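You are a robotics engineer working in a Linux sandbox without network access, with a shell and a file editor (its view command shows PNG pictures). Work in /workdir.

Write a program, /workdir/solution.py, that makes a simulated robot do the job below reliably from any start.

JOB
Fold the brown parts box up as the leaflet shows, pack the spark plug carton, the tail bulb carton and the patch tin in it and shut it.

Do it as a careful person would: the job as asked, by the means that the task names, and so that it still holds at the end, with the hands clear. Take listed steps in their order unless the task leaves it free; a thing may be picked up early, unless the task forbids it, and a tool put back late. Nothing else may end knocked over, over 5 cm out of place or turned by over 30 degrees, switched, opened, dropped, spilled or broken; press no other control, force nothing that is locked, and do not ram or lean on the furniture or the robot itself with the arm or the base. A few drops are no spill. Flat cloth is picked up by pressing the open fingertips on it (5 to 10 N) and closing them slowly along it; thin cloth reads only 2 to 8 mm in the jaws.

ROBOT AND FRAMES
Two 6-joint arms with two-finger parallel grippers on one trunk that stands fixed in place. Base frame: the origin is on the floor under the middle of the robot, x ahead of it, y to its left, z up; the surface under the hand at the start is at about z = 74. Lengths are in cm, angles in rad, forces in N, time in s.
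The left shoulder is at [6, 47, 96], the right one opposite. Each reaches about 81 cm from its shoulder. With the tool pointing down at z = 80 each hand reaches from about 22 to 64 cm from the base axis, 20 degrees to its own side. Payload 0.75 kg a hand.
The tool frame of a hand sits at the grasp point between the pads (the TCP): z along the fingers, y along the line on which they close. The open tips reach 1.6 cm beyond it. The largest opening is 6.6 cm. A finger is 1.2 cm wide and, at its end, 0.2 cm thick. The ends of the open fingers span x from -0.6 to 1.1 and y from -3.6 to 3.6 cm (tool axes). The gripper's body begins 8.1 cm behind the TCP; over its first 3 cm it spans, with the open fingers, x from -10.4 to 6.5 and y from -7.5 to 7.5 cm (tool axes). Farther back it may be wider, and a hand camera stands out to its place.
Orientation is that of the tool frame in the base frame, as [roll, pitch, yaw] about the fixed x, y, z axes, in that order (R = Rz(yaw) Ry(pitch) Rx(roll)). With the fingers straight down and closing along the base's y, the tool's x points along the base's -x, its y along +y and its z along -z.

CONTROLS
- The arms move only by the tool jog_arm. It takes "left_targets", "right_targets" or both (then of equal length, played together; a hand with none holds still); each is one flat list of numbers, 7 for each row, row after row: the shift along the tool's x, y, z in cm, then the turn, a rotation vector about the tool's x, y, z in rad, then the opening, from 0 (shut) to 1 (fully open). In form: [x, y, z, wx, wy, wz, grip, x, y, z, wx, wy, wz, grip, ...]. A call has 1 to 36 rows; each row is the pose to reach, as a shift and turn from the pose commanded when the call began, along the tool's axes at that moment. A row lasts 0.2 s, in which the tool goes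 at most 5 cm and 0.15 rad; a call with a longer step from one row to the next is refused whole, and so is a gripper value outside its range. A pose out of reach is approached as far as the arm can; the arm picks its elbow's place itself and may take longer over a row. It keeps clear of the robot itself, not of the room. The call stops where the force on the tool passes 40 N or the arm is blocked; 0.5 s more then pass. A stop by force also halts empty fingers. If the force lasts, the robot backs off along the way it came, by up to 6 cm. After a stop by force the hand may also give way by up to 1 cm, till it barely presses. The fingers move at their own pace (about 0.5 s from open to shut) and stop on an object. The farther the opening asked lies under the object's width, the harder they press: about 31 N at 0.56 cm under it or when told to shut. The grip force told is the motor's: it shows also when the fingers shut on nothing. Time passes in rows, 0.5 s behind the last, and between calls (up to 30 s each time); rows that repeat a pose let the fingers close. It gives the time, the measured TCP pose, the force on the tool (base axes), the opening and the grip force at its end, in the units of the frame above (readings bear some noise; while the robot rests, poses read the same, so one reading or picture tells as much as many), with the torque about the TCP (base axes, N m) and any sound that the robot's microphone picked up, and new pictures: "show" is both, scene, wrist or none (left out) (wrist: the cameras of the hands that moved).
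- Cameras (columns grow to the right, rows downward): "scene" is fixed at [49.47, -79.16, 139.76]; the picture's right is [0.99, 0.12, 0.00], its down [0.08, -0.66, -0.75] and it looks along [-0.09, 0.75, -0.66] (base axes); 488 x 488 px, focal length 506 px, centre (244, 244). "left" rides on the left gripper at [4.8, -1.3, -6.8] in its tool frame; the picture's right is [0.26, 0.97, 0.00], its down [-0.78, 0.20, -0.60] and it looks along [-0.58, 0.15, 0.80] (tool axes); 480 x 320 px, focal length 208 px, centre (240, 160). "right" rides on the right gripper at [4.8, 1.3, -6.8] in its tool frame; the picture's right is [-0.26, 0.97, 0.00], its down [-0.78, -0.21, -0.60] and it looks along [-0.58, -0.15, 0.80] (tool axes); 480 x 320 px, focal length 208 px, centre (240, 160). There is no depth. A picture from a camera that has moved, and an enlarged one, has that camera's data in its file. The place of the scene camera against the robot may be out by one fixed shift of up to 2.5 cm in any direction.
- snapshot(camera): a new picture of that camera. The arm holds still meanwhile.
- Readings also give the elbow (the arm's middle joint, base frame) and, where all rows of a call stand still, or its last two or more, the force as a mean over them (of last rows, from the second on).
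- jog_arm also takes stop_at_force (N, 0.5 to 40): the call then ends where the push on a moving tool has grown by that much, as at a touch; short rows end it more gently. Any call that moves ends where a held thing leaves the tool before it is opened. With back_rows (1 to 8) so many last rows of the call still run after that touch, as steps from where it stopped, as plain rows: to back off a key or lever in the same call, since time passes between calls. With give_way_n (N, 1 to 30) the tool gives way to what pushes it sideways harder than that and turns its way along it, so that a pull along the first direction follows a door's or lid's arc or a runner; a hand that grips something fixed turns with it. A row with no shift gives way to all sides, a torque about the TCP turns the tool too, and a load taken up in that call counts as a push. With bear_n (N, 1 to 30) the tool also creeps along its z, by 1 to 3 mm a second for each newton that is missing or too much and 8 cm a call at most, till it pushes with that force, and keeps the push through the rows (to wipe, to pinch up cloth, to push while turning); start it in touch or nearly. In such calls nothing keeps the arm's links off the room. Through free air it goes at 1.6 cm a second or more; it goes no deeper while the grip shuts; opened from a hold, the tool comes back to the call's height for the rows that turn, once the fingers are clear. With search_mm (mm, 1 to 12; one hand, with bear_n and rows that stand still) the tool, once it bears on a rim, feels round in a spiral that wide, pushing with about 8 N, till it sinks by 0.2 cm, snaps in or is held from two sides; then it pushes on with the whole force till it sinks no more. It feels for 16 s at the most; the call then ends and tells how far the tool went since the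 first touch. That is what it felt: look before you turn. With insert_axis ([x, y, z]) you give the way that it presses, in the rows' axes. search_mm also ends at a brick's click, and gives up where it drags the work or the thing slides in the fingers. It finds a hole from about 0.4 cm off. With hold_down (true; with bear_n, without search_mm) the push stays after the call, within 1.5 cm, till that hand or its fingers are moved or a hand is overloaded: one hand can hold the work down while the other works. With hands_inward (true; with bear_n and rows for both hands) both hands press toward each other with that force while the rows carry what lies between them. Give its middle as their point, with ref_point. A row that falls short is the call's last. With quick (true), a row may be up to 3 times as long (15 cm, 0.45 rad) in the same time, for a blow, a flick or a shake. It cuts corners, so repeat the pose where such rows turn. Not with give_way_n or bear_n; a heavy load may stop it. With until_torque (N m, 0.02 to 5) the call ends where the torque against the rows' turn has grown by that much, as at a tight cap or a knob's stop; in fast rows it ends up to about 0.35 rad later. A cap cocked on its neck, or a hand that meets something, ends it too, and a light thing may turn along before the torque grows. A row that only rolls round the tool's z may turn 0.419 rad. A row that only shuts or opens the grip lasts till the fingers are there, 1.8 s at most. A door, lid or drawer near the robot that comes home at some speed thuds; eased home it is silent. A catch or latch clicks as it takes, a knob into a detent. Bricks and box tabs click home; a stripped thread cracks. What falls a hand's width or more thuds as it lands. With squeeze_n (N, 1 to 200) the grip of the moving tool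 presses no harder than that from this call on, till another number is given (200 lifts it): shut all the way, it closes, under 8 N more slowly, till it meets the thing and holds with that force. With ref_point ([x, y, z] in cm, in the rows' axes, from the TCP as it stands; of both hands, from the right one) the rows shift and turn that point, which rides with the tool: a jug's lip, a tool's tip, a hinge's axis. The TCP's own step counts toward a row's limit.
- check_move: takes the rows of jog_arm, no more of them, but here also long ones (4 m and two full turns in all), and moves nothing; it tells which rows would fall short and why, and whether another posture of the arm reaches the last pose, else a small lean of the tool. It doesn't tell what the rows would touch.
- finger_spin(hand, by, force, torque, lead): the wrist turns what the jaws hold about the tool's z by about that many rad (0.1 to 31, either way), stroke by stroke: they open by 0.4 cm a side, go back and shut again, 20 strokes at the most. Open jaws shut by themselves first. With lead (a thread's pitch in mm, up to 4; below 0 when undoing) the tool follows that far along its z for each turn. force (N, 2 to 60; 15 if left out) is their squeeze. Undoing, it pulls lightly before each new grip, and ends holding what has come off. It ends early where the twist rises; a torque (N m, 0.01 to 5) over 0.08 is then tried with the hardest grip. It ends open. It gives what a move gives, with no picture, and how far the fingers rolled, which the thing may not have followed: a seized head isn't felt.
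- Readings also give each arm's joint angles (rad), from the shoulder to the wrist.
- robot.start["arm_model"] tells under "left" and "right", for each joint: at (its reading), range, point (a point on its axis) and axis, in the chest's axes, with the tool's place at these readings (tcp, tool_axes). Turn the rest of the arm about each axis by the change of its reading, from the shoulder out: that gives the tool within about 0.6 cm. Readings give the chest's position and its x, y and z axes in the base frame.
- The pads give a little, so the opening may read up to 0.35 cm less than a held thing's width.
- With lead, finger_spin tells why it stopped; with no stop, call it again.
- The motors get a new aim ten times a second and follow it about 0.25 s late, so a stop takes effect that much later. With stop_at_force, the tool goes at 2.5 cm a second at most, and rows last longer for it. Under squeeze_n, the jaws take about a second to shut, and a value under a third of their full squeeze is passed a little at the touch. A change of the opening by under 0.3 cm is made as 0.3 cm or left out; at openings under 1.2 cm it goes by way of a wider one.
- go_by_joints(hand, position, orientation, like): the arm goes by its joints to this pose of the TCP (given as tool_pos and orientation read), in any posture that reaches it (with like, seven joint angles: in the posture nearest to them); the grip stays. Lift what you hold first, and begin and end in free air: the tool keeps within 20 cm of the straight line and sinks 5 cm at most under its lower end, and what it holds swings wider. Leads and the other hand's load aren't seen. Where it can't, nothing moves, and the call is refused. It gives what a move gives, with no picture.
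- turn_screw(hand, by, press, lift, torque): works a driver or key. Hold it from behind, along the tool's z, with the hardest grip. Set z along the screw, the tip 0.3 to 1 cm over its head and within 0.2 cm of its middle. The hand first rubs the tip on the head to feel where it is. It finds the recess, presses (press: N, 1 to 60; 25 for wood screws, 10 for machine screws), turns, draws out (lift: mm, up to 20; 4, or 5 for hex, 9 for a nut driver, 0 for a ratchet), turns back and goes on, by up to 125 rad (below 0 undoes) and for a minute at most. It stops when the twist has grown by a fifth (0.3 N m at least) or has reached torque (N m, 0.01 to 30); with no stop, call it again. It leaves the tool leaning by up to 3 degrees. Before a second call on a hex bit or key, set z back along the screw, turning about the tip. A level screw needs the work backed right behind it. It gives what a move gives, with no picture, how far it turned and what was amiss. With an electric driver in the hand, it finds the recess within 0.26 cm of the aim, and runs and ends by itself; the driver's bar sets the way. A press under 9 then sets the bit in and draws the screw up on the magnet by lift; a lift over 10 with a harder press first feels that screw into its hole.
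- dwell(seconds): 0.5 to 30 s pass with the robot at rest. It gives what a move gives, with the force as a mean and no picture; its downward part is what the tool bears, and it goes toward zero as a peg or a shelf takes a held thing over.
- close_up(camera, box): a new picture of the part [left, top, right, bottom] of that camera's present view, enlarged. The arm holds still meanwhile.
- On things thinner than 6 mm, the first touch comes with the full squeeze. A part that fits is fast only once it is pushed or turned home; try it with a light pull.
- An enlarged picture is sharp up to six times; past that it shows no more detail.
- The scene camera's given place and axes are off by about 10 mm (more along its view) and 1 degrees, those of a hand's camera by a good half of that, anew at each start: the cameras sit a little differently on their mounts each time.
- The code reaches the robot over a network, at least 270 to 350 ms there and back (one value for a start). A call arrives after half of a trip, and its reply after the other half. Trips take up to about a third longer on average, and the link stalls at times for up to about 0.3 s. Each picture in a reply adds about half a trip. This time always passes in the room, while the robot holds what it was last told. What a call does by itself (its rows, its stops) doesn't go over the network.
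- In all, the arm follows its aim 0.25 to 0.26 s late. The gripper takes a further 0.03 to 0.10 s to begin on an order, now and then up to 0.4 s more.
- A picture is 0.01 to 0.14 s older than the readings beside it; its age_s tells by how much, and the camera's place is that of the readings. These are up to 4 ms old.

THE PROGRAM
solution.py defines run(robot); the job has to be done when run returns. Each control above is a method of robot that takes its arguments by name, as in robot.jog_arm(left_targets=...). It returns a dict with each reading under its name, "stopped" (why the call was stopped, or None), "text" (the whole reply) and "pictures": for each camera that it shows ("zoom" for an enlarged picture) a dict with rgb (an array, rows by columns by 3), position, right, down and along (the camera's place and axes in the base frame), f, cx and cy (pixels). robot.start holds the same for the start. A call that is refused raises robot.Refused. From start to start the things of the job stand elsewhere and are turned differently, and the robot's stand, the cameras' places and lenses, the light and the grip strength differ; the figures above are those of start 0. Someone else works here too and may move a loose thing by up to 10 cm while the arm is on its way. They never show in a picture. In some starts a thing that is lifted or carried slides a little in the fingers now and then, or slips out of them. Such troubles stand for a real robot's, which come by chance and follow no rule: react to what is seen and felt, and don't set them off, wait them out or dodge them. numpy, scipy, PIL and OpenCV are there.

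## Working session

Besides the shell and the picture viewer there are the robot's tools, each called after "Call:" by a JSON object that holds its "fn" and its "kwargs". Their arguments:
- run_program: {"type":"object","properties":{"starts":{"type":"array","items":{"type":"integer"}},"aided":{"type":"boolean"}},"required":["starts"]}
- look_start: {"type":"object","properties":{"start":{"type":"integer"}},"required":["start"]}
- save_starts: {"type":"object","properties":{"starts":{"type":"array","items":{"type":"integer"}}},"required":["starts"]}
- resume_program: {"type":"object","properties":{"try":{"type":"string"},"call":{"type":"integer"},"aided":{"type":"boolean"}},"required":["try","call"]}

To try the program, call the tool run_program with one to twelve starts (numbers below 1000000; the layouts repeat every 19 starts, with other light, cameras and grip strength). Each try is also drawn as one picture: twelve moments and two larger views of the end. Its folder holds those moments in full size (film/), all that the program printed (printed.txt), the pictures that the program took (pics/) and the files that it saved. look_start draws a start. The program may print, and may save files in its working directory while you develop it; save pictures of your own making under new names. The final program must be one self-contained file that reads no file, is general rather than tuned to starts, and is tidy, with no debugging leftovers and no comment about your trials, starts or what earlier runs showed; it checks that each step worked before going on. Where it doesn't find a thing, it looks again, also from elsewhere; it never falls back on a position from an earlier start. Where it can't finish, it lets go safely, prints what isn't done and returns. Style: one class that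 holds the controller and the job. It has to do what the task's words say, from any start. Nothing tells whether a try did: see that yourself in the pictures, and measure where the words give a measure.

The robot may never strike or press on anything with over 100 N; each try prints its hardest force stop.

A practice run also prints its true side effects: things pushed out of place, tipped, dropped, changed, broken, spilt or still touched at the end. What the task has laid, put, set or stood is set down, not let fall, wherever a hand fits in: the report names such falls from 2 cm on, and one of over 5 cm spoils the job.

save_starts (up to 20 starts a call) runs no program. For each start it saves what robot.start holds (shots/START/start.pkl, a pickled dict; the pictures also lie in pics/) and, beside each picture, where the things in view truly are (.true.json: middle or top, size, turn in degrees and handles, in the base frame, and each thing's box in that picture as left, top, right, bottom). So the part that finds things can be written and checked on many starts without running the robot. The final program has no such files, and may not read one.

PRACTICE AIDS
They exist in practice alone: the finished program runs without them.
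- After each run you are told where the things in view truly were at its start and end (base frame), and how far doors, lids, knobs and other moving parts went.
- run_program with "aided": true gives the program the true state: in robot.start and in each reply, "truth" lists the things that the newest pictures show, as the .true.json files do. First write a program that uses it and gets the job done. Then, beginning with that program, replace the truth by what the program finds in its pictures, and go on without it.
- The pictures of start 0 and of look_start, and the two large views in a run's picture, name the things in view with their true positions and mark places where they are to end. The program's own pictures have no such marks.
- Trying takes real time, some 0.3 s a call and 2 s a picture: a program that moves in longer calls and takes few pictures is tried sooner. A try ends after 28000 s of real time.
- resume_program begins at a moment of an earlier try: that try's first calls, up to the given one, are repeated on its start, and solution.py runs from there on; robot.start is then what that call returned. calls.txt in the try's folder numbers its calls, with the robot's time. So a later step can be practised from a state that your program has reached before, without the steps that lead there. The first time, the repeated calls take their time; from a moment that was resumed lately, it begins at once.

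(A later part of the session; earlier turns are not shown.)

```bash
cd /workdir; cat runs/086_start27/log.txt | cut -c1-200; cat tools/lg.sh; grep -n "^4[01][0-9] \|^3[89][0-9] " runs/084_start27/log.txt | cut -c1-200 | tail -40
```

```text
413     l [  7.19   5.42 -47.94   5.52] in [7.46 4.72] out [11.22  0.61] w 5.57 sh 0.4 F [0 0 2] front=32 inner=19 ns=86 nfe=88 nbe=88 fs=83 ffe=86 fbe=87 box(36.9,-0.9,179)t0
416     l [ -1.56   8.86 -47.94   5.52] in [-1.41  8.81] out [2.3  4.69] w 5.54 sh 0.2 F [ 1 -3  3] front=90 top=5 inner=24 ns=86 nfe=90 nbe=88 fs=83 ffe=90 fbe=87 box(36.9,-0.9,179)t0
417     l [ -2.5    7.7  -47.64   4.6 ] in [-2.3   7.73] out [0.73 4.36] w 4.54 sh -0.3 F [ 4 -5  5] front=91 top=14 inner=38 ns=86 nfe=95 nbe=88 fs=83 ffe=92 fbe=87 box(36.9,-0.9,179)t0
418     l [ -2.1    6.9  -42.61   3.4    2.     1.  ] in [-2.21  7.33] out [0.32 4.95] w 3.47 sh -0.4 F [ 0 -3  4] front=91 top=16 inner=41 ns=86 nfe=96 nbe=88 fs=83 ffe=92 fbe=87 box(36.9,-0.9,179)t0
419     l [ -1.1    6.5  -46.85   2.19   7.     4.  ] in [-1.53  7.04] out [-0.03  5.41] w 2.21 sh 0.3 F [-4 -3 13] front=91 top=14 inner=39 ns=86 nfe=103 nbe=88 fs=83 ffe=96 fbe=87 box(36.9,-1.0,179)
420     l [ -1.35   5.9  -38.66   2.24  14.     6.  ] in [-1.74  6.13] out [0.04 4.68] w 2.3 sh -0.1 F [-6 -1 12] front=91 top=25 inner=63 ns=86 nfe=100 nbe=88 fs=83 ffe=94 fbe=87 box(36.9,-1.0,179)t0
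421     l [ -1.7    5.5  -33.69   2.52  14.     3.  ] in [-1.87  5.41] out [0.39 3.9 ] w 2.72 sh -0.2 F [-3 -1 11] front=90 top=34 inner=82 ns=86 nfe=91 nbe=88 fs=83 ffe=93 fbe=87 box(36.9,-1.0,179)t0
422     l [ -1.75   5.   -31.76   2.47  16.     3.  ] in [-2.05  4.79] out [0.12 3.45] w 2.55 sh -0.3 F [-3  0 13] front=90 top=33 inner=93 ns=86 nfe=91 nbe=88 fs=83 ffe=92 fbe=87 box(36.9,-1.0,179)t0
423     l [ -1.75   4.5  -33.02   2.39  17.     3.  ] in [-2.04  4.41] out [0.02 3.07] w 2.46 sh 0.2 F [-3  0 16] front=90 top=34 inner=103 ns=86 nfe=91 nbe=88 fs=84 ffe=92 fbe=87 box(36.9,-1.0,179)t0
424     l [ -3.5    3.4  -14.38   4.03   4.  ] in [-3.74  3.  ] out [0.22 2.  ] w 4.09 sh -0.0 F [ 3 -2  3] front=88 top=28 inner=105 ns=86 nfe=89 nbe=88 fs=85 ffe=89 fbe=87 box(36.9,-1.0,179)t0
427 STOPPED stopped in row 5 (left hand): the held thing left the tool; the comman [[-0.4, 1.1, 0.2], [2.1, 0.3, 0.5]]
428 STOPPED stopped in row 4 (left hand): the held thing left the tool; the comman [[0.0, 0.5, 1.0], [-0.2, 0.0, -0.8]]
429     l [-2.5  0.9  0.   2.9] in [-2.29  0.67] out [0.48 0.68] w 2.77 sh 1.1 F [ 1 -1  2] front=90 top=20 inner=129 back=-2 lid=-2 ns=88 nfe=90 nbe=88 fs=88 ffe=90 fbe=87 box(37.4,-0.7,180)t6
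430     l [-0.7  0.8  0.   2. ] in [-2.18  0.76] out [0.51 0.76] w 2.69 sh 1.2 F [-2  3 -2] front=90 top=17 inner=132 back=-2 lid=-2 ns=88 nfe=90 nbe=88 fs=88 ffe=90 fbe=87 box(37.3,-0.5,180)t6
431     l [-0.33  0.85  0.    1.    0.    0.    0.  ] in [-1.72  0.68] out [0.97 0.69] w 2.69 sh 1.3 F [-3  4 -2] front=90 top=17 inner=132 back=-2 lid=-2 ns=88 nfe=90 nbe=88 fs=88 ffe=90 fbe=87 box(3
432     l [-0.33  0.85 -5.    1.    0.    0.    0.  ] in [-1.67  0.97] out [1.01 0.74] w 2.69 sh 2.0 F [-2  2 -1] front=90 top=17 inner=133 back=-2 lid=-2 ns=88 nfe=90 nbe=88 fs=88 ffe=90 fbe=87 box(3
433     l [-0.33  0.85  5.    1.    8.    0.    0.  ] in [-1.3   0.39] out [1.35 0.63] w 2.66 sh 0.5 F [ 1 -2 10] front=90 top=17 inner=133 ns=88 nfe=90 nbe=88 fs=88 ffe=90 fbe=87 box(37.6,0.2,181)t1
434     l [-0.33  0.85 -6.    1.    0.    0.    0.  ] in [-1.56  0.93] out [1.09 0.66] w 2.66 sh 1.9 F [-3  1  0] front=90 top=17 inner=133 ns=88 nfe=90 nbe=88 fs=88 ffe=90 fbe=87 box(37.5,0.1,179)t12
435     l [-0.33  0.85  6.    1.    8.    0.    0.  ] in [-1.23  0.38] out [1.25 0.65] w 2.49 sh 0.5 F [ 0 -2  9] front=90 top=20 inner=133 ns=89 nfe=90 nbe=88 fs=89 ffe=90 fbe=87 box(37.7,0.1,180)t0
436     l [-0.33  0.85 -7.    1.    0.    0.    0.  ] in [-1.39  0.89] out [1.06 0.61] w 2.46 sh 1.9 F [-2  1  0] front=90 top=20 inner=134 ns=89 nfe=90 nbe=88 fs=89 ffe=90 fbe=87 box(37.5,0.1,179)t12
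437     l [-0.33  0.85  7.    1.    8.    0.    0.  ] in [-1.31  0.42] out [1.14 0.71] w 2.46 sh -2.9 F [ 3 -5 10] front=90 top=20 inner=133 ns=89 nfe=90 nbe=88 fs=89 ffe=90 fbe=87 box(37.7,0.0,180)t0
438     l [-0.33  0.85 -8.    1.    0.    0.    0.  ] in [-1.35  0.97] out [1.04 0.65] w 2.41 sh 2.2 F [-3  2  1] front=90 top=21 inner=134 back=-2 ns=89 nfe=90 nbe=88 fs=89 ffe=90 fbe=87 box(37.6,0.1
439     l [-0.33  0.85  8.    1.    8.    0.    0.  ] in [-1.44  0.42] out [0.95 0.73] w 2.41 sh -4.1 F [ 2 -5 10] front=90 top=22 inner=133 ns=89 nfe=90 nbe=88 fs=89 ffe=90 fbe=87 box(37.8,-0.1,181)t
440     l [-0.33  0.85 -9.    1.    0.    0.    0.  ] in [-1.34  1.04] out [0.99 0.69] w 2.35 sh 1.7 F [-2  2  0] front=90 top=22 inner=134 back=-2 ns=89 nfe=90 nbe=88 fs=89 ffe=90 fbe=87 box(37.6,0.1
441     l [-0.33  0.85  9.    1.    8.    0.    0.  ] in [-1.36  0.59] out [0.99 0.94] w 2.38 sh -4.6 F [ 2 -6 11] front=90 top=23 inner=133 ns=89 nfe=90 nbe=88 fs=89 ffe=90 fbe=87 box(37.8,-0.2,180)t
442     l [ -0.33   0.85 -10.     1.     0.     0.     0.  ] in [-1.3   1.07] out [0.96 0.67] w 2.3 sh 1.2 F [-1  1 -2] front=90 top=23 inner=134 back=-2 ns=89 nfe=90 nbe=88 fs=89 ffe=90 fbe=87 box(37
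443     l [-0.33  0.85 10.    1.    8.    0.    0.  ] in [-1.4   0.69] out [0.87 1.05] w 2.3 sh -4.7 F [ 2 -6 11] front=90 top=24 inner=133 ns=90 nfe=90 nbe=88 fs=90 ffe=90 fbe=87 box(37.9,-0.3,180)t1
444     l [-0.33  0.9   0.    1.    0.    0.    0.  ] in [-1.36  0.68] out [0.88 0.69] w 2.24 sh 1.6 F [-3  2 -1] front=90 top=24 inner=134 back=-2 ns=90 nfe=90 nbe=88 fs=90 ffe=90 fbe=87 box(37.5,-0.
445     l [-3.   12.   -8.75  6.58] in [-3.21 11.62] out [ 3.3  10.66] w 6.58 sh 0.3 F [-2  3 -2] front=52 top=15 inner=80 ns=86 nfe=88 nbe=88 fs=83 ffe=86 fbe=86 box(37.6,-2.8,179)t0
#!/bin/bash
# lg.sh run from to : compact log
awk -v a=$2 -v b=$3 '$1>=a && $1<=b' /workdir/runs/$1/log.txt | sed -E 's/ +/ /g; s/(nfe|nbe|ffe|fbe)=[-0-9\/?]+ ?//g; s/\[ /[/g; s/ \]/]/g; s/sh -?[0-9.]+ //; s/stopped in row//' | cut -c1-${4:-170}
128:380     l [ 2.15  0.15 -2.6   6.6  20.  ] in [-1.01  0.42] out [5.53 0.17] w 6.55 sh 0.9 F [-4  5 23] ns=86 nfe=88 nbe=88 fs=84 ffe=86 fbe=87 box(36.7,0.6,180)t0
129:381     l [ 2.15  0.15 -2.1   6.6  20.  ] in [-1.04  0.39] out [5.47 0.15] w 6.52 sh 0.3 F [-1  1 20] ns=86 nfe=88 nbe=88 fs=84 ffe=86 fbe=87 box(36.7,0.6,180)t0
130:382     l [ 2.25  0.15 -2.1   5.9  20.  ] in [-0.95  0.19] out [ 5.21 -0.04] w 6.16 sh -0.1 F [-5  6 14] ns=86 nfe=88 nbe=88 fs=84 ffe=86 fbe=87 box(36.7,0.7,180)t0
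131:383 STOPPED stopped in row 15 (left hand): the held thing left the tool; the comma [[-1.0, 0.7, 5.5], [0.7, 0.2, 0.2]]
132:384     l [-0.95  0.3  40.    5.89 16.67  0.    5.09] in [-0.3   0.32] out [3.35 3.37] w 4.76 sh 0.5 F [ 5 -6 24] inner=8 ns=86 nfe=88 nbe=88 fs=83 ffe=86 fbe=87 box(36.7,-0.3,179)t0
133:386     l [-0.95  8.    0.    6.6 ] in [-0.87  7.63] out [5.68 7.65] w 6.55 sh 0.3 F [ 0  0 -3] inner=10 ns=86 nfe=88 nbe=88 fs=83 ffe=86 fbe=87 box(37.0,-0.9,179)t0
134:389 look ('inner',) moved 1.6 pose [ 37.5  -1.1 179.1] err [ 0.46 -0.18  0.07] share 0.99 [96] inner=8/10 ns=87/86 nfe=88/88 nbe=88/88 fs=84/83 ffe=86/86 fbe=88/87
135:390     l [ 2.19  1.92 -2.6   6.6 ] in [-0.76  1.48] out [5.79 1.27] w 6.55 sh 0.7 F [ 2 -1  2] inner=10 ns=86? nfe=88 nbe=88 fs=83 ffe=86 fbe=87 box(37.0,-0.9,179)t0
136:393     l [ 2.19  0.15 -2.6   6.6  20.  ] in [-0.73  0.2 ] out [ 5.73 -0.05] w 6.47 sh 0.9 F [-5  5 22] inner=10 ns=86? nfe=88 nbe=88 fs=83 ffe=86 fbe=87 box(36.9,-0.8,179)t0
137:394     l [-1.11  0.3   0.    5.7  20.  ] in [-0.54  0.17] out [5.26 0.25] w 5.8 sh -0.1 F [-1  0 19] inner=11 ns=86? nfe=88 nbe=88 fs=83 ffe=86 fbe=87 box(36.9,-0.7,179)t0
138:395     l [-0.54  0.3  36.67  5.52 16.94  0.    4.72] in [-0.47  0.26] out [3.83 3.38] w 5.32 sh 0.2 F [ 8 -7 25] top=12 inner=39 ns=86? nfe=88 nbe=88 fs=83 ffe=86 fbe=87 box(36.9,-0.7,179)t0
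139:397     l [-0.54  8.    0.    6.6 ] in [-0.55  8.  ] out [6.   7.99] w 6.55 sh 0.3 F [-1  1 -2] inner=19 ns=86? nfe=88 nbe=88 fs=83 ffe=86 fbe=87 box(36.9,-0.9,179)t0
140:400 look ('inner',) moved 0.1 pose [ 37.4  -1.1 178.8] err [ 0.51 -0.23 -0.18] share 0.99 [97] inner=20/19 ns=87/86 nfe=88/88 nbe=88/88 fs=84/83 ffe=87/86 fbe=88/87
141:406     l [ 12.5   2.  -45.    3.5] in [10.21  4.39] out [12.67  1.94] w 3.47 sh 0.9 F [0 0 1] inner=19 ns=86? nfe=88 nbe=88 fs=83 ffe=86 fbe=87 box(36.9,-0.9,179)t0
142:408     l [  9.7   0.5 -42.    3.5] in [7.22 2.75] out [9.8  0.42] w 3.47 sh 0.3 F [1 0 2] inner=19 ns=86? nfe=88 nbe=88 fs=83 ffe=86 fbe=87 box(36.9,-0.9,179)t0
143:410     l [ 13.    4.  -48.    3.5] in [10.61  6.64] out [12.92  4.06] w 3.47 sh 1.0 F [-1  0  0] front=32 inner=19 ns=86? nfe=88 nbe=88 fs=83 ffe=86 fbe=87 box(36.9,-0.9,179)t0
144:412 look ('front',) moved 0.1 pose [ 37.5  -1.1 178.8] err [ 0.58 -0.25 -0.21] share 1.00 [132] front=33/32 inner=21/19 ns=86/86 nfe=88/88 nbe=88/88 fs=83/83 ffe=87/86 fbe=87/87
145:413     l [  7.19   5.42 -47.94   5.52] in [7.2  5.37] out [10.94  1.23] w 5.57 sh 0.3 F [ 2 -1  2] front=33 inner=19 ns=86 nfe=88 nbe=88 fs=83 ffe=86 fbe=87 box(36.9,-0.9,179)t0
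146:414     l [ -2.85   8.1  -49.22   5.28] in [-2.44  7.89] out [0.99 3.93] w 5.24 sh -0.2 F [ 3 -6  4] front=91 top=14 inner=37 ns=86 nfe=92 nbe=88 fs=83 ffe=91 fbe=87 box(36.9,-0.9,179)t0
147:415 STOPPED stopped in row 11 (left hand): the held thing left the tool; the comma [[-1.4, 2.4, 5.3], [-1.8, -1.9, 5.3]]
148:416     l [ -1.9    4.5  -33.69   2.52  17.     3.  ] in [-2.11  4.75] out [0.16 3.22] w 2.74 sh -0.2 F [-3  2 17] front=90 top=39 inner=89 ns=86 nfe=90 nbe=88 fs=84 ffe=92 fbe=87 box(36.9,-1.0,17
149:417     l [ -3.5    3.4  -14.38   4.03   4.  ] in [-3.63  2.89] out [0.34 1.9 ] w 4.09 sh -0.2 F [2 0 2] front=88 top=36 inner=100 ns=86 nfe=89 nbe=88 fs=85 ffe=89 fbe=87 box(36.9,-1.0,179)t0
```

Call:
{"fn": "save_starts", "kwargs": {"starts": [22,23,24,25,26,27,28,29,32,34,36,37]}}

```text
shots/22: start.pkl, pics/000_scene.true.json, pics/000_right.true.json, pics/000_left.true.json
shots/23: start.pkl, pics/000_scene.true.json, pics/000_right.true.json, pics/000_left.true.json
shots/24: start.pkl, pics/000_scene.true.json, pics/000_right.true.json, pics/000_left.true.json
shots/25: start.pkl, pics/000_scene.true.json, pics/000_right.true.json, pics/000_left.true.json
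shots/26: start.pkl, pics/000_scene.true.json, pics/000_right.true.json, pics/000_left.true.json
shots/27: start.pkl, pics/000_scene.true.json, pics/000_right.true.json, pics/000_left.true.json
shots/28: start.pkl, pics/000_scene.true.json, pics/000_right.true.json, pics/000_left.true.json
shots/29: start.pkl, pics/000_scene.true.json, pics/000_right.true.json, pics/000_left.true.json
shots/32: start.pkl, pics/000_scene.true.json, pics/000_right.true.json, pics/000_left.true.json
shots/34: start.pkl, pics/000_scene.true.json, pics/000_right.true.json, pics/000_left.true.json
shots/36: start.pkl, pics/000_scene.true.json, pics/000_right.true.json, pics/000_left.true.json
shots/37: start.pkl, pics/000_scene.true.json, pics/000_right.true.json, pics/000_left.true.json
```

```bash
cd /workdir; cat tools/fr2.py; python3 tools/fr2.py 084 081 2>&1 | cut -c1-220 | head -70
```

```text
import re,sys,os
for r in sys.argv[1:]:
    on=False; o=[]; ey=0
    for l in open(f'/workdir/runs/{r}/log.txt'):
        if '==' in l: on='fold_front' in l
        if not on or not re.match(r'\s*\d+ ',l): continue
        g=lambda k:(re.search(r' '+k+r'=(?:-?\d+/)?(-?\d+)',l) or [0,'0'])[1]
        st=f"{g('top')}|{g('inner')}"
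        e=re.search(r'err \[\s*(\S+)\s+(\S+)',l)
        if e: ey=float(e[2])
        m=re.match(r'\s*\d+\s+[lr] \[(.*?)\] in \[\s*(\S+)\s+([-\d.]+)',l)
        if m:
            v=[float(x) for x in m[1].split()]
            if len(v)==7 and v[2]>25: o.append(f"b({float(m[2]):.1f},{float(m[3]):.1f}) {st}")
            elif v[:2] in([-2.85,8.1],[-1.9,4.5],[-2.5,.9],[-.33,.9]): o.append(f"({float(m[2]):.1f},{float(m[3]):.1f}) {st}")
            if v[:2]==[-3,12]: o.append('rel f'+g('front')); 
        elif 'heard' in l: o.append('CLICK')
        elif 'done' in l or (o and o[-1].startswith('rel f5')): break
    print(r[4:],'; '.join(o[:14]))
Traceback (most recent call last):
  File "/workdir/tools/fr2.py", line 4, in <module>
    for l in open(f'/workdir/runs/{r}/log.txt'):
             ~~~~^^^^^^^^^^^^^^^^^^^^^^^^^^^^^^
FileNotFoundError: [Errno 2] No such file or directory: '/workdir/runs/084/log.txt'
```

```bash
cd /workdir; cat src/c_motion.py src/d_vision.py
```

```text
class BoxJob:
    """Drives the two arms through the job."""

    def __init__(self, robot):
        self.robot, self.reply = robot, robot.start
        self.clicks = 0
        self.scene_error = np.zeros(6)
        self.scene_picture = robot.start["pictures"].get("scene")
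        self.pose, self.folds = vec(43, 5, 180), dict.fromkeys(PANELS, 0.0)
        self.places, self.packed, self.ears_in, self.locked = {}, {}, set(), False
        self.take_arms(mirrored=False)

    # ------------------------------------------------------------------------------------------ readings

    def take_arms(self, mirrored):
        """Assigns the arm on the side of the box's front wall and the arm on the side of its lid."""
        self.mirror = vec(1, -1 if mirrored else 1, 1)
        self.arms = self.front_arm, self.lid_arm = [
            Record(name=name, side=side, shoulder=vec(6, 47 * side, 96), offsets=np.zeros(6), eye=np.zeros(6),
                   trim=np.zeros(6), heading=np.zeros(6), toe=TIP, width=OPEN)
            for name, side in zip(("right", "left") if mirrored else ("left", "right"), (1, -1))]
        for arm in self.arms:
            self.resync(arm)
            self.aim_at_rest(arm)

    def call(self, control, **arguments):
        reply = getattr(self.robot, control)(**arguments)
        if "left_joint angles" in reply:
            self.reply = reply
        self.clicks += sum(line.count("click") for line in reply["text"].splitlines() if "heard" in line)
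        return reply

    def joints(self, arm):
        """The joint angles as read."""
        angles = vec(*self.reply[arm.name + "_joint angles"])[[0, 1, 3, 4, 5, 6]]
        return angles * (vec(-1, 1, 1, -1, 1, -1) if arm.side > 0 else 1)

    def measured(self, arm):
        return links(arm.shoulder, self.joints(arm) + arm.offsets)

    def opening(self, arm):
        return self.reply[arm.name + "_width"]

    def other(self, arm):
        return self.lid_arm if arm is self.front_arm else self.front_arm

    def box_rot(self):
        return about_z(rad(self.pose[2]))

    def from_box(self, *point):
        return vec(*self.pose[:2], TABLE) + self.box_rot() @ point

    def to_box(self, point):
        return (point - vec(*self.pose[:2], TABLE)) @ self.box_rot()

    # -------------------------------------------------------------------------------------------- motion

    def resync(self, arm):
        """Takes the pose that the arm rests in as the one it was last told."""
        q = self.joints(arm)
        told = links(arm.shoulder, q - JOINT_SAG * own_weight(links(arm.shoulder, q)))
        arm.told = Way(*shifted((told.pos, told.rot), arm.trim), arm.width)

    def aim_at_rest(self, arm):
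        now = self.measured(arm)
        arm.aim, arm.last = Way(now.pos, now.rot, arm.width, np.zeros(3)), self.joints(arm) + arm.offsets

    def command(self, arm, q, force, width):
        """The pose to tell so that the soft arm comes to the posture q and pushes with the force."""
        now = links(arm.shoulder, q)
        weight = own_weight(now)
        push = np.cross(now.axes, now.pos + now.rot @ arm.toe - now.points) @ force / 100
        q = q + push / JOINT_STIFFNESS
        arm.heading, arm.last = np.clip(arm.heading + (q - arm.last) / .002, -1, 1), q
        drag = arm.heading * (JOINT_DRAG + JOINT_DRAG_LOADED * abs(weight - push))
        told = links(arm.shoulder, q - arm.offsets + drag - JOINT_SAG * weight)
        return Way(*shifted((told.pos, told.rot), arm.trim), width)

    def rows(self, arm, ways, step, turn):
        """Commands that lead through the ways, in steps of at most step (cm) and turn (rad)."""
        start, path = arm.aim, []
        for way in ways:
            end = Way(*(old if new is None else new for old, new in zip(start, way)))
            spin = turn_between(start.rot, end.rot)
            count = max(norm(end.pos - start.pos) / step, norm(spin) / turn, norm(end.force - start.force) / 4)
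            for part in np.linspace(0, 1, max(1, int(np.ceil(count))) + 1)[1:]:
                q = posture(arm.shoulder, start.pos + (end.pos - start.pos) * part, start.rot @ rotation(spin * part))
                if q is None:
                    raise Miss("a place is out of reach")
                path.append((q, start.force + (end.force - start.force) * part, end.width))
            start = end
        arm.aim = start
        return [self.command(arm, *point) for point in path]

    def send(self, plans, rest=1, **options):
        """Plays the commands of one or both arms, given as pairs of arm and rows."""
        arms = [arm for arm, _ in plans]
        queue = [[rows[min(index, len(rows) - 1)] for _, rows in plans]
                 for index in range(max(len(rows) for _, rows in plans) + rest)]
        while queue:
            path, last = [], [arm.told for arm in arms]
            while queue and len(path) < 36:
                spins = [turn_between(old.rot, new.rot) for old, new in zip(last, queue[0])]
                parts = int(max(max(norm(new.pos - old.pos) / 4.5, norm(spin) / .145)
                                for old, new, spin in zip(last, queue[0], spins))) + 1
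                last = queue.pop(0) if parts == 1 else [
                    Way(old.pos + (new.pos - old.pos) / parts, old.rot @ rotation(spin / parts), old.width)
                    for old, new, spin in zip(last, queue[0], spins)]
                path.append(last)
            for arm, rows in zip(arms, zip(*path)):
                options[arm.name + "_targets"] = [float(value) for row in rows for value in (
                    *((row.pos - arm.told.pos) @ arm.told.rot * self.mirror),
                    *(turn_between(arm.told.rot, row.rot) * self.mirror * self.mirror[1]),
                    np.clip(row.width / OPEN, 0, 1))]
                arm.told, arm.width = rows[-1], rows[-1].width
            stopped = self.call("jog_arm", **options)["stopped"]
            if stopped:
                for arm in arms:
                    self.resync(arm)
                if "held thing" not in stopped:
                    for arm in arms:
                        self.aim_at_rest(arm)
                    raise Miss("the hand was stopped")
                queue[:0] = path[int(re.search(r"row (\d+)", stopped).group(1)) - 1:]

    def move(self, arm, *ways, step=2.5, turn=.11, **options):
        self.send([(arm, self.rows(arm, ways, step, turn))], **options)

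    def move_both(self, ways, step=2.5, turn=.11, **options):
        self.send([(arm, self.rows(arm, own, step, turn)) for arm, own in zip(self.arms, ways)], **options)

    def settle(self, arm):
        """Trims away what the arm, in free air, still lacks of its aim."""
        for _ in range(2):
            now = self.measured(arm)
            error = np.r_[arm.aim.pos - now.pos, now.rot @ turn_between(now.rot, arm.aim.rot)]
            if norm(error[:3]) < .15 and norm(error[3:]) < .012:
                return
            arm.trim += error * vec(.75, .75, .75, .5, .5, .5)
            q = posture(arm.shoulder, arm.aim.pos, arm.aim.rot)
            arm.last = q - .75 * (q - self.joints(arm) - arm.offsets)
            self.send([(arm, [self.command(arm, q, np.zeros(3), arm.width)])])

    def swing(self, arm, way, height):
        """Ways that rise to a height over the table, swing by the joints, clear of the box, and sink to the way's end."""
        rim = placed(panel_frames(self.pose, self.folds), RIM.panel, RIM.point)

        def raised(pos, level):
            slope = rim[:, 2] + 2.8 - 1.2 * (norm(rim[:, :2] - pos[:2], axis=1) - 7).clip(0)
            return vec(*pos[:2], max(pos[2], level, slope.max() + TIP[2]))

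        ends = [Way(raised(end.pos, TABLE + height + TIP[2]), end.rot) for end in (arm.aim, way)]
        first, last = (posture(arm.shoulder, end.pos, end.rot) for end in ends)
        if first is None or last is None:
            raise Miss("a place is out of reach")
        fine = [links(arm.shoulder, q) for q in np.linspace(first, last, 61)]
        fine = [Way(raised(now.pos, TABLE + height + TIP[2]), now.rot, way.width) for now in fine]
        effort = np.cumsum([0] + [max(norm(b.pos - a.pos) / 3.2, norm(turn_between(a.rot, b.rot)) / .12)
                                  for a, b in zip(fine, fine[1:])])
        picks = np.searchsorted(effort, np.linspace(0, effort[-1], int(effort[-1]) + 2)[1:-1])
        return [Way(force=np.zeros(3)), ends[0], *(fine[pick] for pick in picks), ends[1], way]

    def travel(self, arm, way, height=9.0):
        self.move(arm, *self.swing(arm, way, height), step=4, turn=.14)

    def rest_way(self, arm, higher=0):
        return Way(vec(27, 46 * arm.side, 98 + higher), tool_rot(0, 10), OPEN)

    def park(self, arm, height=9.0):
        if norm(arm.aim.pos - self.rest_way(arm).pos) > 1:
            self.travel(arm, self.rest_way(arm), height)

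    def way(self, arm, point, rot, width=None, force=(0, 0, 0), toe=TIP):
        """The way that brings a point of the tool to a point of the box frame, pushing with a force in its axes."""
        arm.toe = toe
        return Way(self.from_box(*point) - rot @ toe, rot, width, self.box_rot() @ force)

    def leaning(self, arm, points, heading=None):
        """The most upright orientation, leaning away from the shoulder, in which the arm reaches points with ease."""
        away = bearing(np.mean(points, 0) - arm.shoulder)
        heading = away if heading is None else heading
        for lean in range(8, 50, 4):
            rot = tool_rot(heading, *polar(lean, away - heading))
            if all(at_ease(arm.shoulder, point - rot @ TIP, rot) for point in points):
                return rot
        raise Miss("a place is out of reach")

    # -------------------------------------------------------------------------------------------- vision

    def body(self, arm):
        """Spheres that cover an arm."""
        now, half = self.measured(arm), self.opening(arm) / 2
        tool = [((0, 0, -20), (0, 0, -11), 4), ((0, -7, -9.5), (0, 7, -9.5), 2.2), ((-8, 0, -11), (3, 0, -11), 2.5),
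                ((-8, 0, -11), (-9, 0, -12), 4), ((5, 0, -8), (4, 0, -10), 1.8),
                ((.3, half, 1), (0, half + 1.5, -8), 1.2),
                ((.3, -half, 1), (0, -half - 1.5, -8), 1.2)]
        bars = [(arm.shoulder - 12 * UP, arm.shoulder, 7), (arm.shoulder, now.crook, 4), (now.crook, now.elbow, 4.5),
                (now.elbow, now.wrist, 4), *((now.pos + now.rot @ a, now.pos + now.rot @ b, r) for a, b, r in tool)]
        return np.array([(*point, radius) for start, end, radius in bars
                         for point in np.linspace(start, end, int(1.5 * norm(end - start) / radius) + 2)])

    def camera_of(self, view, errors=None):
        """Where a view was taken from, given the arm's joint offsets and eye error, or the scene camera's error."""
        if view.arm is None:
            return shifted(view.given, self.scene_error if errors is None else errors)
        errors = np.r_[view.arm.offsets, view.arm.eye] if errors is None else errors
        read, true = links(view.arm.shoulder, view.joints), links(view.arm.shoulder, view.joints + errors[:6])
        place, axes = shifted(((view.given[0] - read.pos) @ read.rot, read.rot.T @ view.given[1]), errors[6:])
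        return true.pos + true.rot @ place, true.rot @ axes

    def view_of(self, picture, arm=None):
        """A picture with its camera and with what it shows of brown board."""
        axes = Rotation.from_matrix(np.stack([picture["right"], picture["down"], picture["along"]], 1)).as_matrix()
        view = Record(arm=arm, joints=arm and self.joints(arm), focus=picture["f"],
                      centre=vec(picture["cx"], picture["cy"]) - .5,
                      given=(self.mirror * picture["position"], self.mirror[:, None] * axes))
        view.camera = self.camera_of(view)
        rgb = cv2.GaussianBlur(picture["rgb"].astype("f4"), (0, 0), .7)
        hidden = np.zeros(rgb.shape[:2], "u1")
        spheres = np.concatenate([self.body(other) for other in self.arms])
        for (pixel, depth), radius in zip(zip(*project(view, view.camera, spheres[:, :3])), spheres[:, 3]):
            if depth > 2 * radius + 1:
                cv2.circle(hidden, tuple(int(value) for value in pixel), int(radius * view.focus / depth), 1, -1)
        warmth = (rgb[..., 0] - rgb[..., 2]) / (rgb[..., 0] + rgb[..., 2] + 20)
        plain = (abs(warmth) < .1) & (rgb.mean(2) > 45) & (rgb.mean(2) < 160) & (hidden == 0)
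        grey = np.median(rgb[plain], 0) if plain.sum() > 500 else vec(90, 90, 90)
        rgb *= (grey.mean() / grey).astype("f4")
        view.balanced = np.clip(rgb, 0, 255).astype("u1")
        view.tint, view.light = rgb[..., 0] - rgb[..., 2], np.log(rgb[..., 0] + 10)
        warmth = view.tint / (rgb[..., 0] + rgb[..., 2] + 20)
        brown = (warmth > .11) & (rgb[..., 0] > rgb[..., 1]) & (warmth < .5) & (view.tint > 22)
        dark = cv2.morphologyEx(((rgb.max(2) < .55 * grey.mean()) & ~brown).astype("u1"), cv2.MORPH_OPEN,
                                np.ones((7, 7), "u1"))
        hidden |= cv2.dilate(dark, np.ones((5, 5), "u1"))
        view.brown, view.hidden = brown.astype("f4"), hidden.astype("f4")
        view.contrast = np.median(view.tint[brown]) if brown.any() else 50
        view.evidence = cv2.GaussianBlur(np.where(brown, 1, view.hidden - 1).astype("f4"), (0, 0), 2)
        return view

    def hand_view(self, arm):
        return self.view_of(self.call("snapshot", camera=arm.name)["pictures"][arm.name], arm)

    def scene_view(self, around=None, radius=30):
        """A new picture of the scene camera, enlarged around a point if one is given."""
        if around is None:
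            self.scene_picture = self.call("snapshot", camera="scene")["pictures"]["scene"]
            return self.view_of(self.scene_picture)
        whole = self.view_of(self.scene_picture)
        pixel, depth = project(whole, whole.camera, around)
        size = vec(*whole.tint.shape[::-1])
        half = int(min(radius * whole.focus / depth, size.min() / 2))
        middle = np.clip(pixel, half, size - half).astype(int)
        box = [int(value) for value in (*(middle - half), *(middle + half))]
        return self.view_of(self.call("close_up", camera="scene", box=box)["pictures"]["zoom"])
```

```bash
cd /workdir; python3 tools/fr2.py $(ls runs | grep -E '^08[1-4]_') 2>&1 | cut -c1-200 | head -50
```

```text
start0 b(-0.5,0.4) 31|15; (-2.8,1.2) 89|66; CLICK; (-0.8,1.0) 79|101
start1 b(-0.5,0.4) 16|30; (-2.7,1.1) 88|68; (-0.9,1.1) 76|104; CLICK
start11 b(-0.8,0.2) 31|18; (-2.8,1.4) 98|54; CLICK; (-0.7,1.2) 80|100
start12 b(-0.8,0.2) 15|34; (-3.0,1.6) 98|51; CLICK; (-0.9,1.3) 80|101
start13 b(-0.5,0.4) 0|0; b(-0.7,0.2) 0|0; b(-0.5,0.3) 0|0; b(-0.8,0.2) 33|16; (-3.0,1.0) 58|86; (-0.6,0.5) 60|120; rel f52
start14 b(-0.5,0.2) 19|25; (-2.8,1.0) 53|97; (-0.8,0.8) 60|120; rel f52
start15 b(-0.7,0.3) 33|15; (-3.2,1.1) 32|106; (-1.4,0.7) 28|129; rel f52
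start16 b(-0.7,0.3) 0|0; b(-0.7,0.2) 31|15; (-2.5,0.8) 16|51; (-1.2,2.0) 6|24; (-3.7,3.0) 29|103; (-1.2,2.3) 60|119; CLICK
start2 b(-0.8,0.3) 0|0; b(-0.5,0.4) 0|0; b(-0.6,0.4) 31|15; (-2.6,1.0) 91|66; (-0.6,0.7) 79|102; CLICK
start4 b(-0.7,0.3) 31|16; (-2.9,1.5) 55|97; (-0.6,1.1) 60|119; rel f52
start5 b(-0.8,0.3) 0|0; b(-0.7,0.3) 0|0; b(-0.4,0.3) 0|0; b(-0.2,0.3) 0|0; b(-0.5,0.3) 11|36; (-2.8,1.0) 64|91; (-0.7,0.7) 64|115; rel f52
start9 b(-0.6,0.2) 33|15; (-2.4,0.8) 64|94; (-0.7,0.6) 61|119; rel f52
start9 b(-1.0,0.3) 34|15; (-2.8,1.1) 81|76; (-0.6,0.9) 74|106; rel f90
start9 b(-1.0,0.3) 35|15; (-2.1,4.2) 98|29; (-3.1,1.4) 98|56; CLICK; (-0.9,1.1) 80|101
start22 b(-0.8,0.3) 32|15; (-2.4,7.5) 39|10; (-1.9,3.4) 98|51; (-2.7,1.0) 97|60; CLICK; (-0.7,0.9) 80|100; rel f90
start23 b(-0.5,0.3) 0|0; b(-0.6,0.3) 32|15; (-2.5,8.0) 34|10; (-2.1,3.8) 97|39; (-2.9,1.3) 97|56; CLICK; (-0.7,1.0) 80|101; rel f90
start24 b(-0.2,0.3) 0|0; b(-0.6,0.3) 0|0; b(-0.8,0.3) 0|0; b(-0.7,0.3) 18|32; (-2.8,8.2) 17|28; (-2.1,4.3) 90|44; (-2.9,1.5) 97|59; CLICK; (-0.7,1.2) 80|100; rel f90
start25 b(-0.6,0.3) 0|0; b(-0.3,0.3) 0|0; b(-0.5,0.2) 0|0; b(-0.9,0.2) 30|18; (-2.4,7.5) 38|16; (-1.8,3.7) 98|44; (-3.0,1.0) 97|58; CLICK; (-0.7,0.9) 80|100; rel f90
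start26 b(-0.7,0.3) 22|28; (-2.5,7.8) 23|25; (-2.2,4.3) 97|34; (-2.9,1.1) 97|59; CLICK; (-0.8,1.0) 81|100; rel f90
start27 b(-0.3,0.3) 0|8; b(-0.5,0.3) 12|39; (-2.4,7.9) 14|37; (-2.1,4.8) 39|89; (-2.6,0.9) 34|118; (-0.6,0.4) 60|120; rel f52
start28 b(-0.6,0.3) 33|15; (-2.5,7.7) 37|10; (-2.2,3.8) 98|40; (-3.0,1.0) 97|59; CLICK; (-0.9,1.0) 80|100; rel f90
start29 b(-0.2,0.3) 2|9; (-2.5,7.8) 21|27; (-2.2,4.0) 97|35; (-2.7,1.0) 97|61; CLICK; (-0.5,0.8) 80|100; rel f90
start32 b(-0.4,0.2) 0|0; b(-0.5,0.2) 0|0; b(-0.3,0.3) 0|0; b(-0.8,0.2) 33|15; (-2.5,7.8) 34|13; (-1.9,3.7) 98|41; (-2.8,1.1) 97|58; CLICK; (-0.6,0.8) 80|101; rel f90
start34 b(-0.5,0.4) 2|8; b(-0.3,0.3) 15|32; (-2.6,7.7) 18|33; (-2.0,3.7) 97|44; (-3.0,1.0) 97|60; CLICK; (-1.0,0.8) 80|101; rel f90
start36 b(-0.8,0.3) 0|0; b(-0.5,0.3) 18|32; (-2.5,7.9) 19|30; (-2.0,3.3) 97|49; (-2.8,1.1) 97|59; CLICK; (-0.6,1.0) 80|101; rel f90
start37 b(-0.9,0.3) 29|20; (-2.4,7.8) 34|18; (-1.6,3.7) 98|47; (-2.7,1.0) 97|60; CLICK; (-0.7,0.9) 80|100; rel f90
```

```bash
cd /workdir; ls runs | tail -5; sed -E 's/ +/ /g; s/(nbe|fbe)=[-0-9\/?]+ ?//g; s/\[ /[/g; s/ \]/]/g; s/sh -?[0-9.]+ //' runs/085_start27/log.txt | cut -c1-170 | head -14; tools/lg.sh 084_start27 418 470 150 | grep -v "0.85" | head -24
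```

```text
084_start34
084_start36
084_start37
085_start27
086_start27
373 == fold_front t=898
375 look () moved 0.1 pose [37.2 0.3 179.7] err [0.49 -0.28 -0.33] share 0.87 [106, 16, 52, 10, 9] ns=87/86 nfe=88/88 fs=84/84 ffe=86/86 
378 look ('inner',) moved 0.1 pose [37.2 0.4 179.7] err [0.53 -0.24 -0.27] share 0.99 [92] ns=87/86 nfe=88/88 fs=84/84 ffe=85/86 
379 l [2.15 1.21 -2.6 6.6] in [-1.21 1.4] out [5.39 1.1] w 6.61 F [0 0 0] ns=86 nfe=88 fs=84 ffe=86 box(36.7,0.6,180)t0
380 l [2.15 0.15 -2.6 6.6 20.] in [-1.03 0.48] out [5.48 0.21] w 6.52 F [-4 5 24] ns=86 nfe=88 fs=84 ffe=86 box(36.7,0.6,180)t0
381 l [2.15 0.15 -2.1 6.6 20.] in [-1.06 0.42] out [5.55 0.19] w 6.61 F [1 -1 21] ns=86 nfe=88 fs=84 ffe=86 box(36.7,0.6,180)t0
382 l [2.15 0.15 -2.9 6.6 20.] in [-1.04 0.48] out [5.5 0.2] w 6.55 F [-2 3 25] ns=86 nfe=88 fs=84 ffe=86 box(36.6,0.6,180)t0
383 l [2.15 0.15 -2.4 6.6 20.] in [-0.95 0.37] out [5.59 0.13] w 6.55 F [0 1 19] ns=86 nfe=88 fs=84 ffe=86 box(36.6,0.6,180)t0
384 l [2.25 0.15 -2.4 5.9 20.] in [-0.83 0.2] out [5.26 -0.04] w 6.1 F [-3 4 14] ns=86 nfe=88 fs=83 ffe=86 box(36.6,0.7,180)t0
385 l [-0.83 0.3 40. 5.81 16.67 0. 5.01] in [-0.79 0.28] out [3.02 3.41] w 4.93 F [6 -5 23] ns=86 nfe=88 fs=83 ffe=86 box(36.6,0.8,180)t0
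387 l [-0.83 8. 0. 6.6] in [-0.93 7.91] out [5.68 7.92] w 6.61 F [1 0 -2] ns=86 nfe=88 fs=83 ffe=86 box(36.7,0.7,180)t0
390 look ('inner',) moved 0.2 pose [37.2 0.5 180.] err [0.54 -0.19 0.03] share 0.99 [93] ns=87/86 nfe=88/88 fs=84/83 ffe=86/86 
391 l [2.15 1.24 -2.6 6.6] in [-1.2 1.4] out [5.41 1.16] w 6.61 F [0 0 2] ns=86 nfe=88 fs=83 ffe=86 box(36.7,0.7,180)t0
392 l [2.15 0.15 -2.6 6.6 20.] in [-1.01 0.28] out [5.54 0.02] w 6.55 F [-5 6 21] ns=86 nfe=88 fs=83 ffe=86 box(36.7,0.8,180)t0
420 STOPPED  8 (left hand): the held thing left the tool; the comman [[0.8, -1.3, -0.3], [-0.2, -1.3, 0.9]]
421 l [-2.5 0.9 0. 2.9] in [-2.61 0.86] out [0.33 0.86] w 2.94 F [1 -2 2] front=90 top=34 inner=118 ns=87 fs=87 box(37.4,-0.8,180)t0
422 STOPPED  4 (left hand): the held thing left the tool; the comman [[-0.3, 1.2, -0.5], [-0.7, -0.5, 0.0]]
423 l [-0.7 0.8 0. 2.] in [-1.56 0.7] out [0.37 0.71] w 1.93 F [-1 1 -1] front=90 top=42 inner=123 ns=87 fs=87 box(37.5,-0.7,180)t0
431 l [-0.33 0.9 0. 1. 0. 0. 0.] in [-0.55 0.39] out [0.26 0.4] w 0.81 F [-3 3 0] front=90 top=60 inner=120 ns=88 fs=88 box(37.5,-0.8,180)t1
432 l [-3. 12. -8.75 6.58] in [-3.23 11.6] out [3.31 10.64] w 6.61 F [-3 3 -2] front=52 top=33 inner=71 ns=86 fs=83 box(37.6,-2.7,179)t0
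434 look () moved 1.8 pose [38. -2.9 178.8] err [0.4 -0.18 -0.19] share 0.97 [13, 13, 113, 110, 6] front=51/52 top=57/33 inner=41/71 ns=86/86 fs=85/83
448 look () moved 0.1 pose [37.1 -0. 179.8] err [0.28 -0.04 -0.16] share 0.98 [129] front=48/47 top=57/32 inner=42/70 ns=86/86 fs=83/83 
456 look ('front',) moved 0.3 pose [37.3 -0.2 179.9] err [0.55 -0.17 -0.12] share 1.00 [125] front=44/47 top=56/32 inner=42/70 ns=86/86 fs=84/83 
457 l [6. 8.9 -50.08 6.39] in [5.92 9.34] out [10.05 4.44] w 6.41 F [0 0 2] front=47 top=32 inner=70 ns=86 fs=83 box(36.8,0.0,180)t0
459 l [-2.6 7.6 -50.48 5.19] in [-2.18 7.38] out [1.15 3.37] w 5.21 F [2 -4 2] front=72 top=32 inner=70 ns=86 fs=83 box(36.8,0.0,180)t0
460 l [-1.9 4.5 -33.69 2.52 17. 3.] in [-1.85 4.06] out [0.22 2.69] w 2.49 F [-2 -2 16] front=89 top=40 inner=103 ns=86 fs=85 box(36.8,0.0,180)t0
461 l [-3.5 3.4 -14.38 4.03 4.] in [-3.41 2.75] out [0.47 1.79] w 4.0 F [2 -1 1] front=88 top=42 inner=96 ns=86 fs=86 box(36.8,0.0,180)t0
464 l [-2.5 0.9 0. 2.9] in [-2.55 0.96] out [0.19 0.93] w 2.74 F [2 -2 2] front=89 top=45 inner=111 ns=87 fs=87 box(37.3,0.0,181)t0
465 l [-0.7 0.8 0. 2.] in [-1.82 0.83] out [0.08 0.82] w 1.9 F [-2 2 -2] front=90 top=49 inner=118 ns=87 fs=87 box(37.2,0.0,181)t0
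```

```bash
cd /workdir; sed -E 's/ +/ /g; s/(nbe|fbe)=[-0-9\/?]+ ?//g; s/\[ /[/g; s/ \]/]/g; s/sh -?[0-9.]+ //' runs/085_start27/log.txt | cut -c1-170 | sed -n '22,48p'
```

```text
401 STOPPED stopped in row 5 (left hand): the held thing left the tool; the comman [[-1.7, 0.3, 0.0], [0.1, 0.7, 0.0]]
402 l [-0.71 8. 0. 6.6] in [-0.74 7.69] out [5.87 7.71] w 6.61 F [0 1 -2] top=13 inner=3 ns=86 nfe=88 fs=83 ffe=86 box(36.7,0.8,180)t0
405 look ('inner',) moved 0.2 pose [37.3 0.6 179.7] err [0.6 -0.16 -0.33] share 0.99 [89] top=0/13 inner=19/3 ns=87/86 nfe=88/88 fs=84/83 ffe=87/86 
410 l [12.5 2. -45. 3.5] in [10.19 4.21] out [12.62 1.84] w 3.39 F [0 0 1] top=13 inner=3 ns=86 nfe=88 fs=83 ffe=86 box(36.8,0.9,180)t0
413 l [9.7 0.5 -42. 3.5] in [7.26 2.71] out [9.78 0.44] w 3.39 F [2 -1 2] top=13 inner=3 ns=86 nfe=88 fs=83 ffe=86 box(36.8,0.9,180)t0
415 l [13. 4. -48. 3.5] in [10.57 6.63] out [12.85 4.11] w 3.39 F [-1 1 0] front=32 top=14 inner=4 ns=86 nfe=88 fs=83 ffe=86 box(36.7,0.9,180)t0
417 look ('front',) moved 0.1 pose [37.3 0.7 179.5] err [0.63 -0.23 -0.47] share 0.97 [120] front=34/32 top=0/14 inner=20/4 ns=85/86 nfe=88/88 fs=83/83 ffe=87/86 
418 l [7.19 5.42 -47.94 5.52] in [7.26 5.37] out [10.94 1.29] w 5.49 F [0 -1 1] front=33 top=14 inner=4 ns=86 nfe=88 fs=83 ffe=86 box(36.7,0.9,180)t0
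419 l [-1.56 8.86 -47.94 5.52] in [-1.32 8.68] out [2.36 4.61] w 5.49 F [2 -4 1] front=90 top=20 inner=7 ns=86 nfe=90 fs=83 ffe=90 box(36.7,0.9,180)t0
420 l [-2.7 7.7 -47.49 4.88] in [-2.52 7.7] out [0.77 4.07] w 4.9 F [3 -5 5] front=91 top=37 inner=14 ns=86 nfe=98 fs=83 ffe=94 box(36.7,0.9,180)t0
421 l [-2.5 6.7 -40.76 3.83 2. 1.] in [-2.56 6.94] out [0.3 4.43] w 3.81 F [1 -2 3] front=91 top=47 inner=15 ns=86 nfe=97 fs=83 ffe=96 box(36.7,0.9,180)t0
422 l [-1.7 6.4 -41.99 2.69 5. 2.] in [-2.01 6.59] out [0.05 4.7] w 2.8 F [-2 -1 8] front=91 top=50 inner=14 ns=86 nfe=100 fs=83 ffe=96 box(36.7,0.9,180)t0
423 l [-1.1 6.2 -45. 1.98 8. 4.] in [-1.56 6.41] out [-0.04 4.87] w 2.16 F [-3 -3 12] front=91 top=51 inner=12 ns=86 nfe=105 fs=83 ffe=98 box(36.7,0.8,180)t0
424 l [-1.2 5.9 -40.91 1.98 14. 7.] in [-1.6 5.94] out [0.03 4.49] w 2.18 F [-3 -6 15] front=91 top=64 inner=14 ns=86 nfe=105 fs=84 ffe=99 box(36.7,0.8,180)t0
425 l [-1.4 5.5 -37.41 2.14 18. 8.] in [-1.64 5.79] out [0.06 4.46] w 2.16 F [0 -10 22] front=91 top=66 inner=20 ns=86 nfe=102 fs=85 ffe=99 box(36.7,0.8,180)t0
426 STOPPED stopped in row 4 (left hand): the force on the tool passed its limit a [[-1.6, 1.8, 5.8], [-1.8, -1.9, 5.2]]
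426 WITHDRAW front=91 top=70 inner=16 ns=86 nfe=100 fs=86 ffe=99 box(36.8,0.8,180)t0
Traceback (most recent call last):
 File "solution.py", line 1462, in attempt
 File "solution.py", line 1253, in fold_front
 File "solution.py", line 1570, in roll_over
 File "solution.py", line 1186, in toes
 File "solution.py", line 1532, in work
 File "solution.py", line 1041, in work
 File "solution.py", line 557, in move
 File "solution.py", line 553, in send
<run_path>.Miss: the hand was stopped
```

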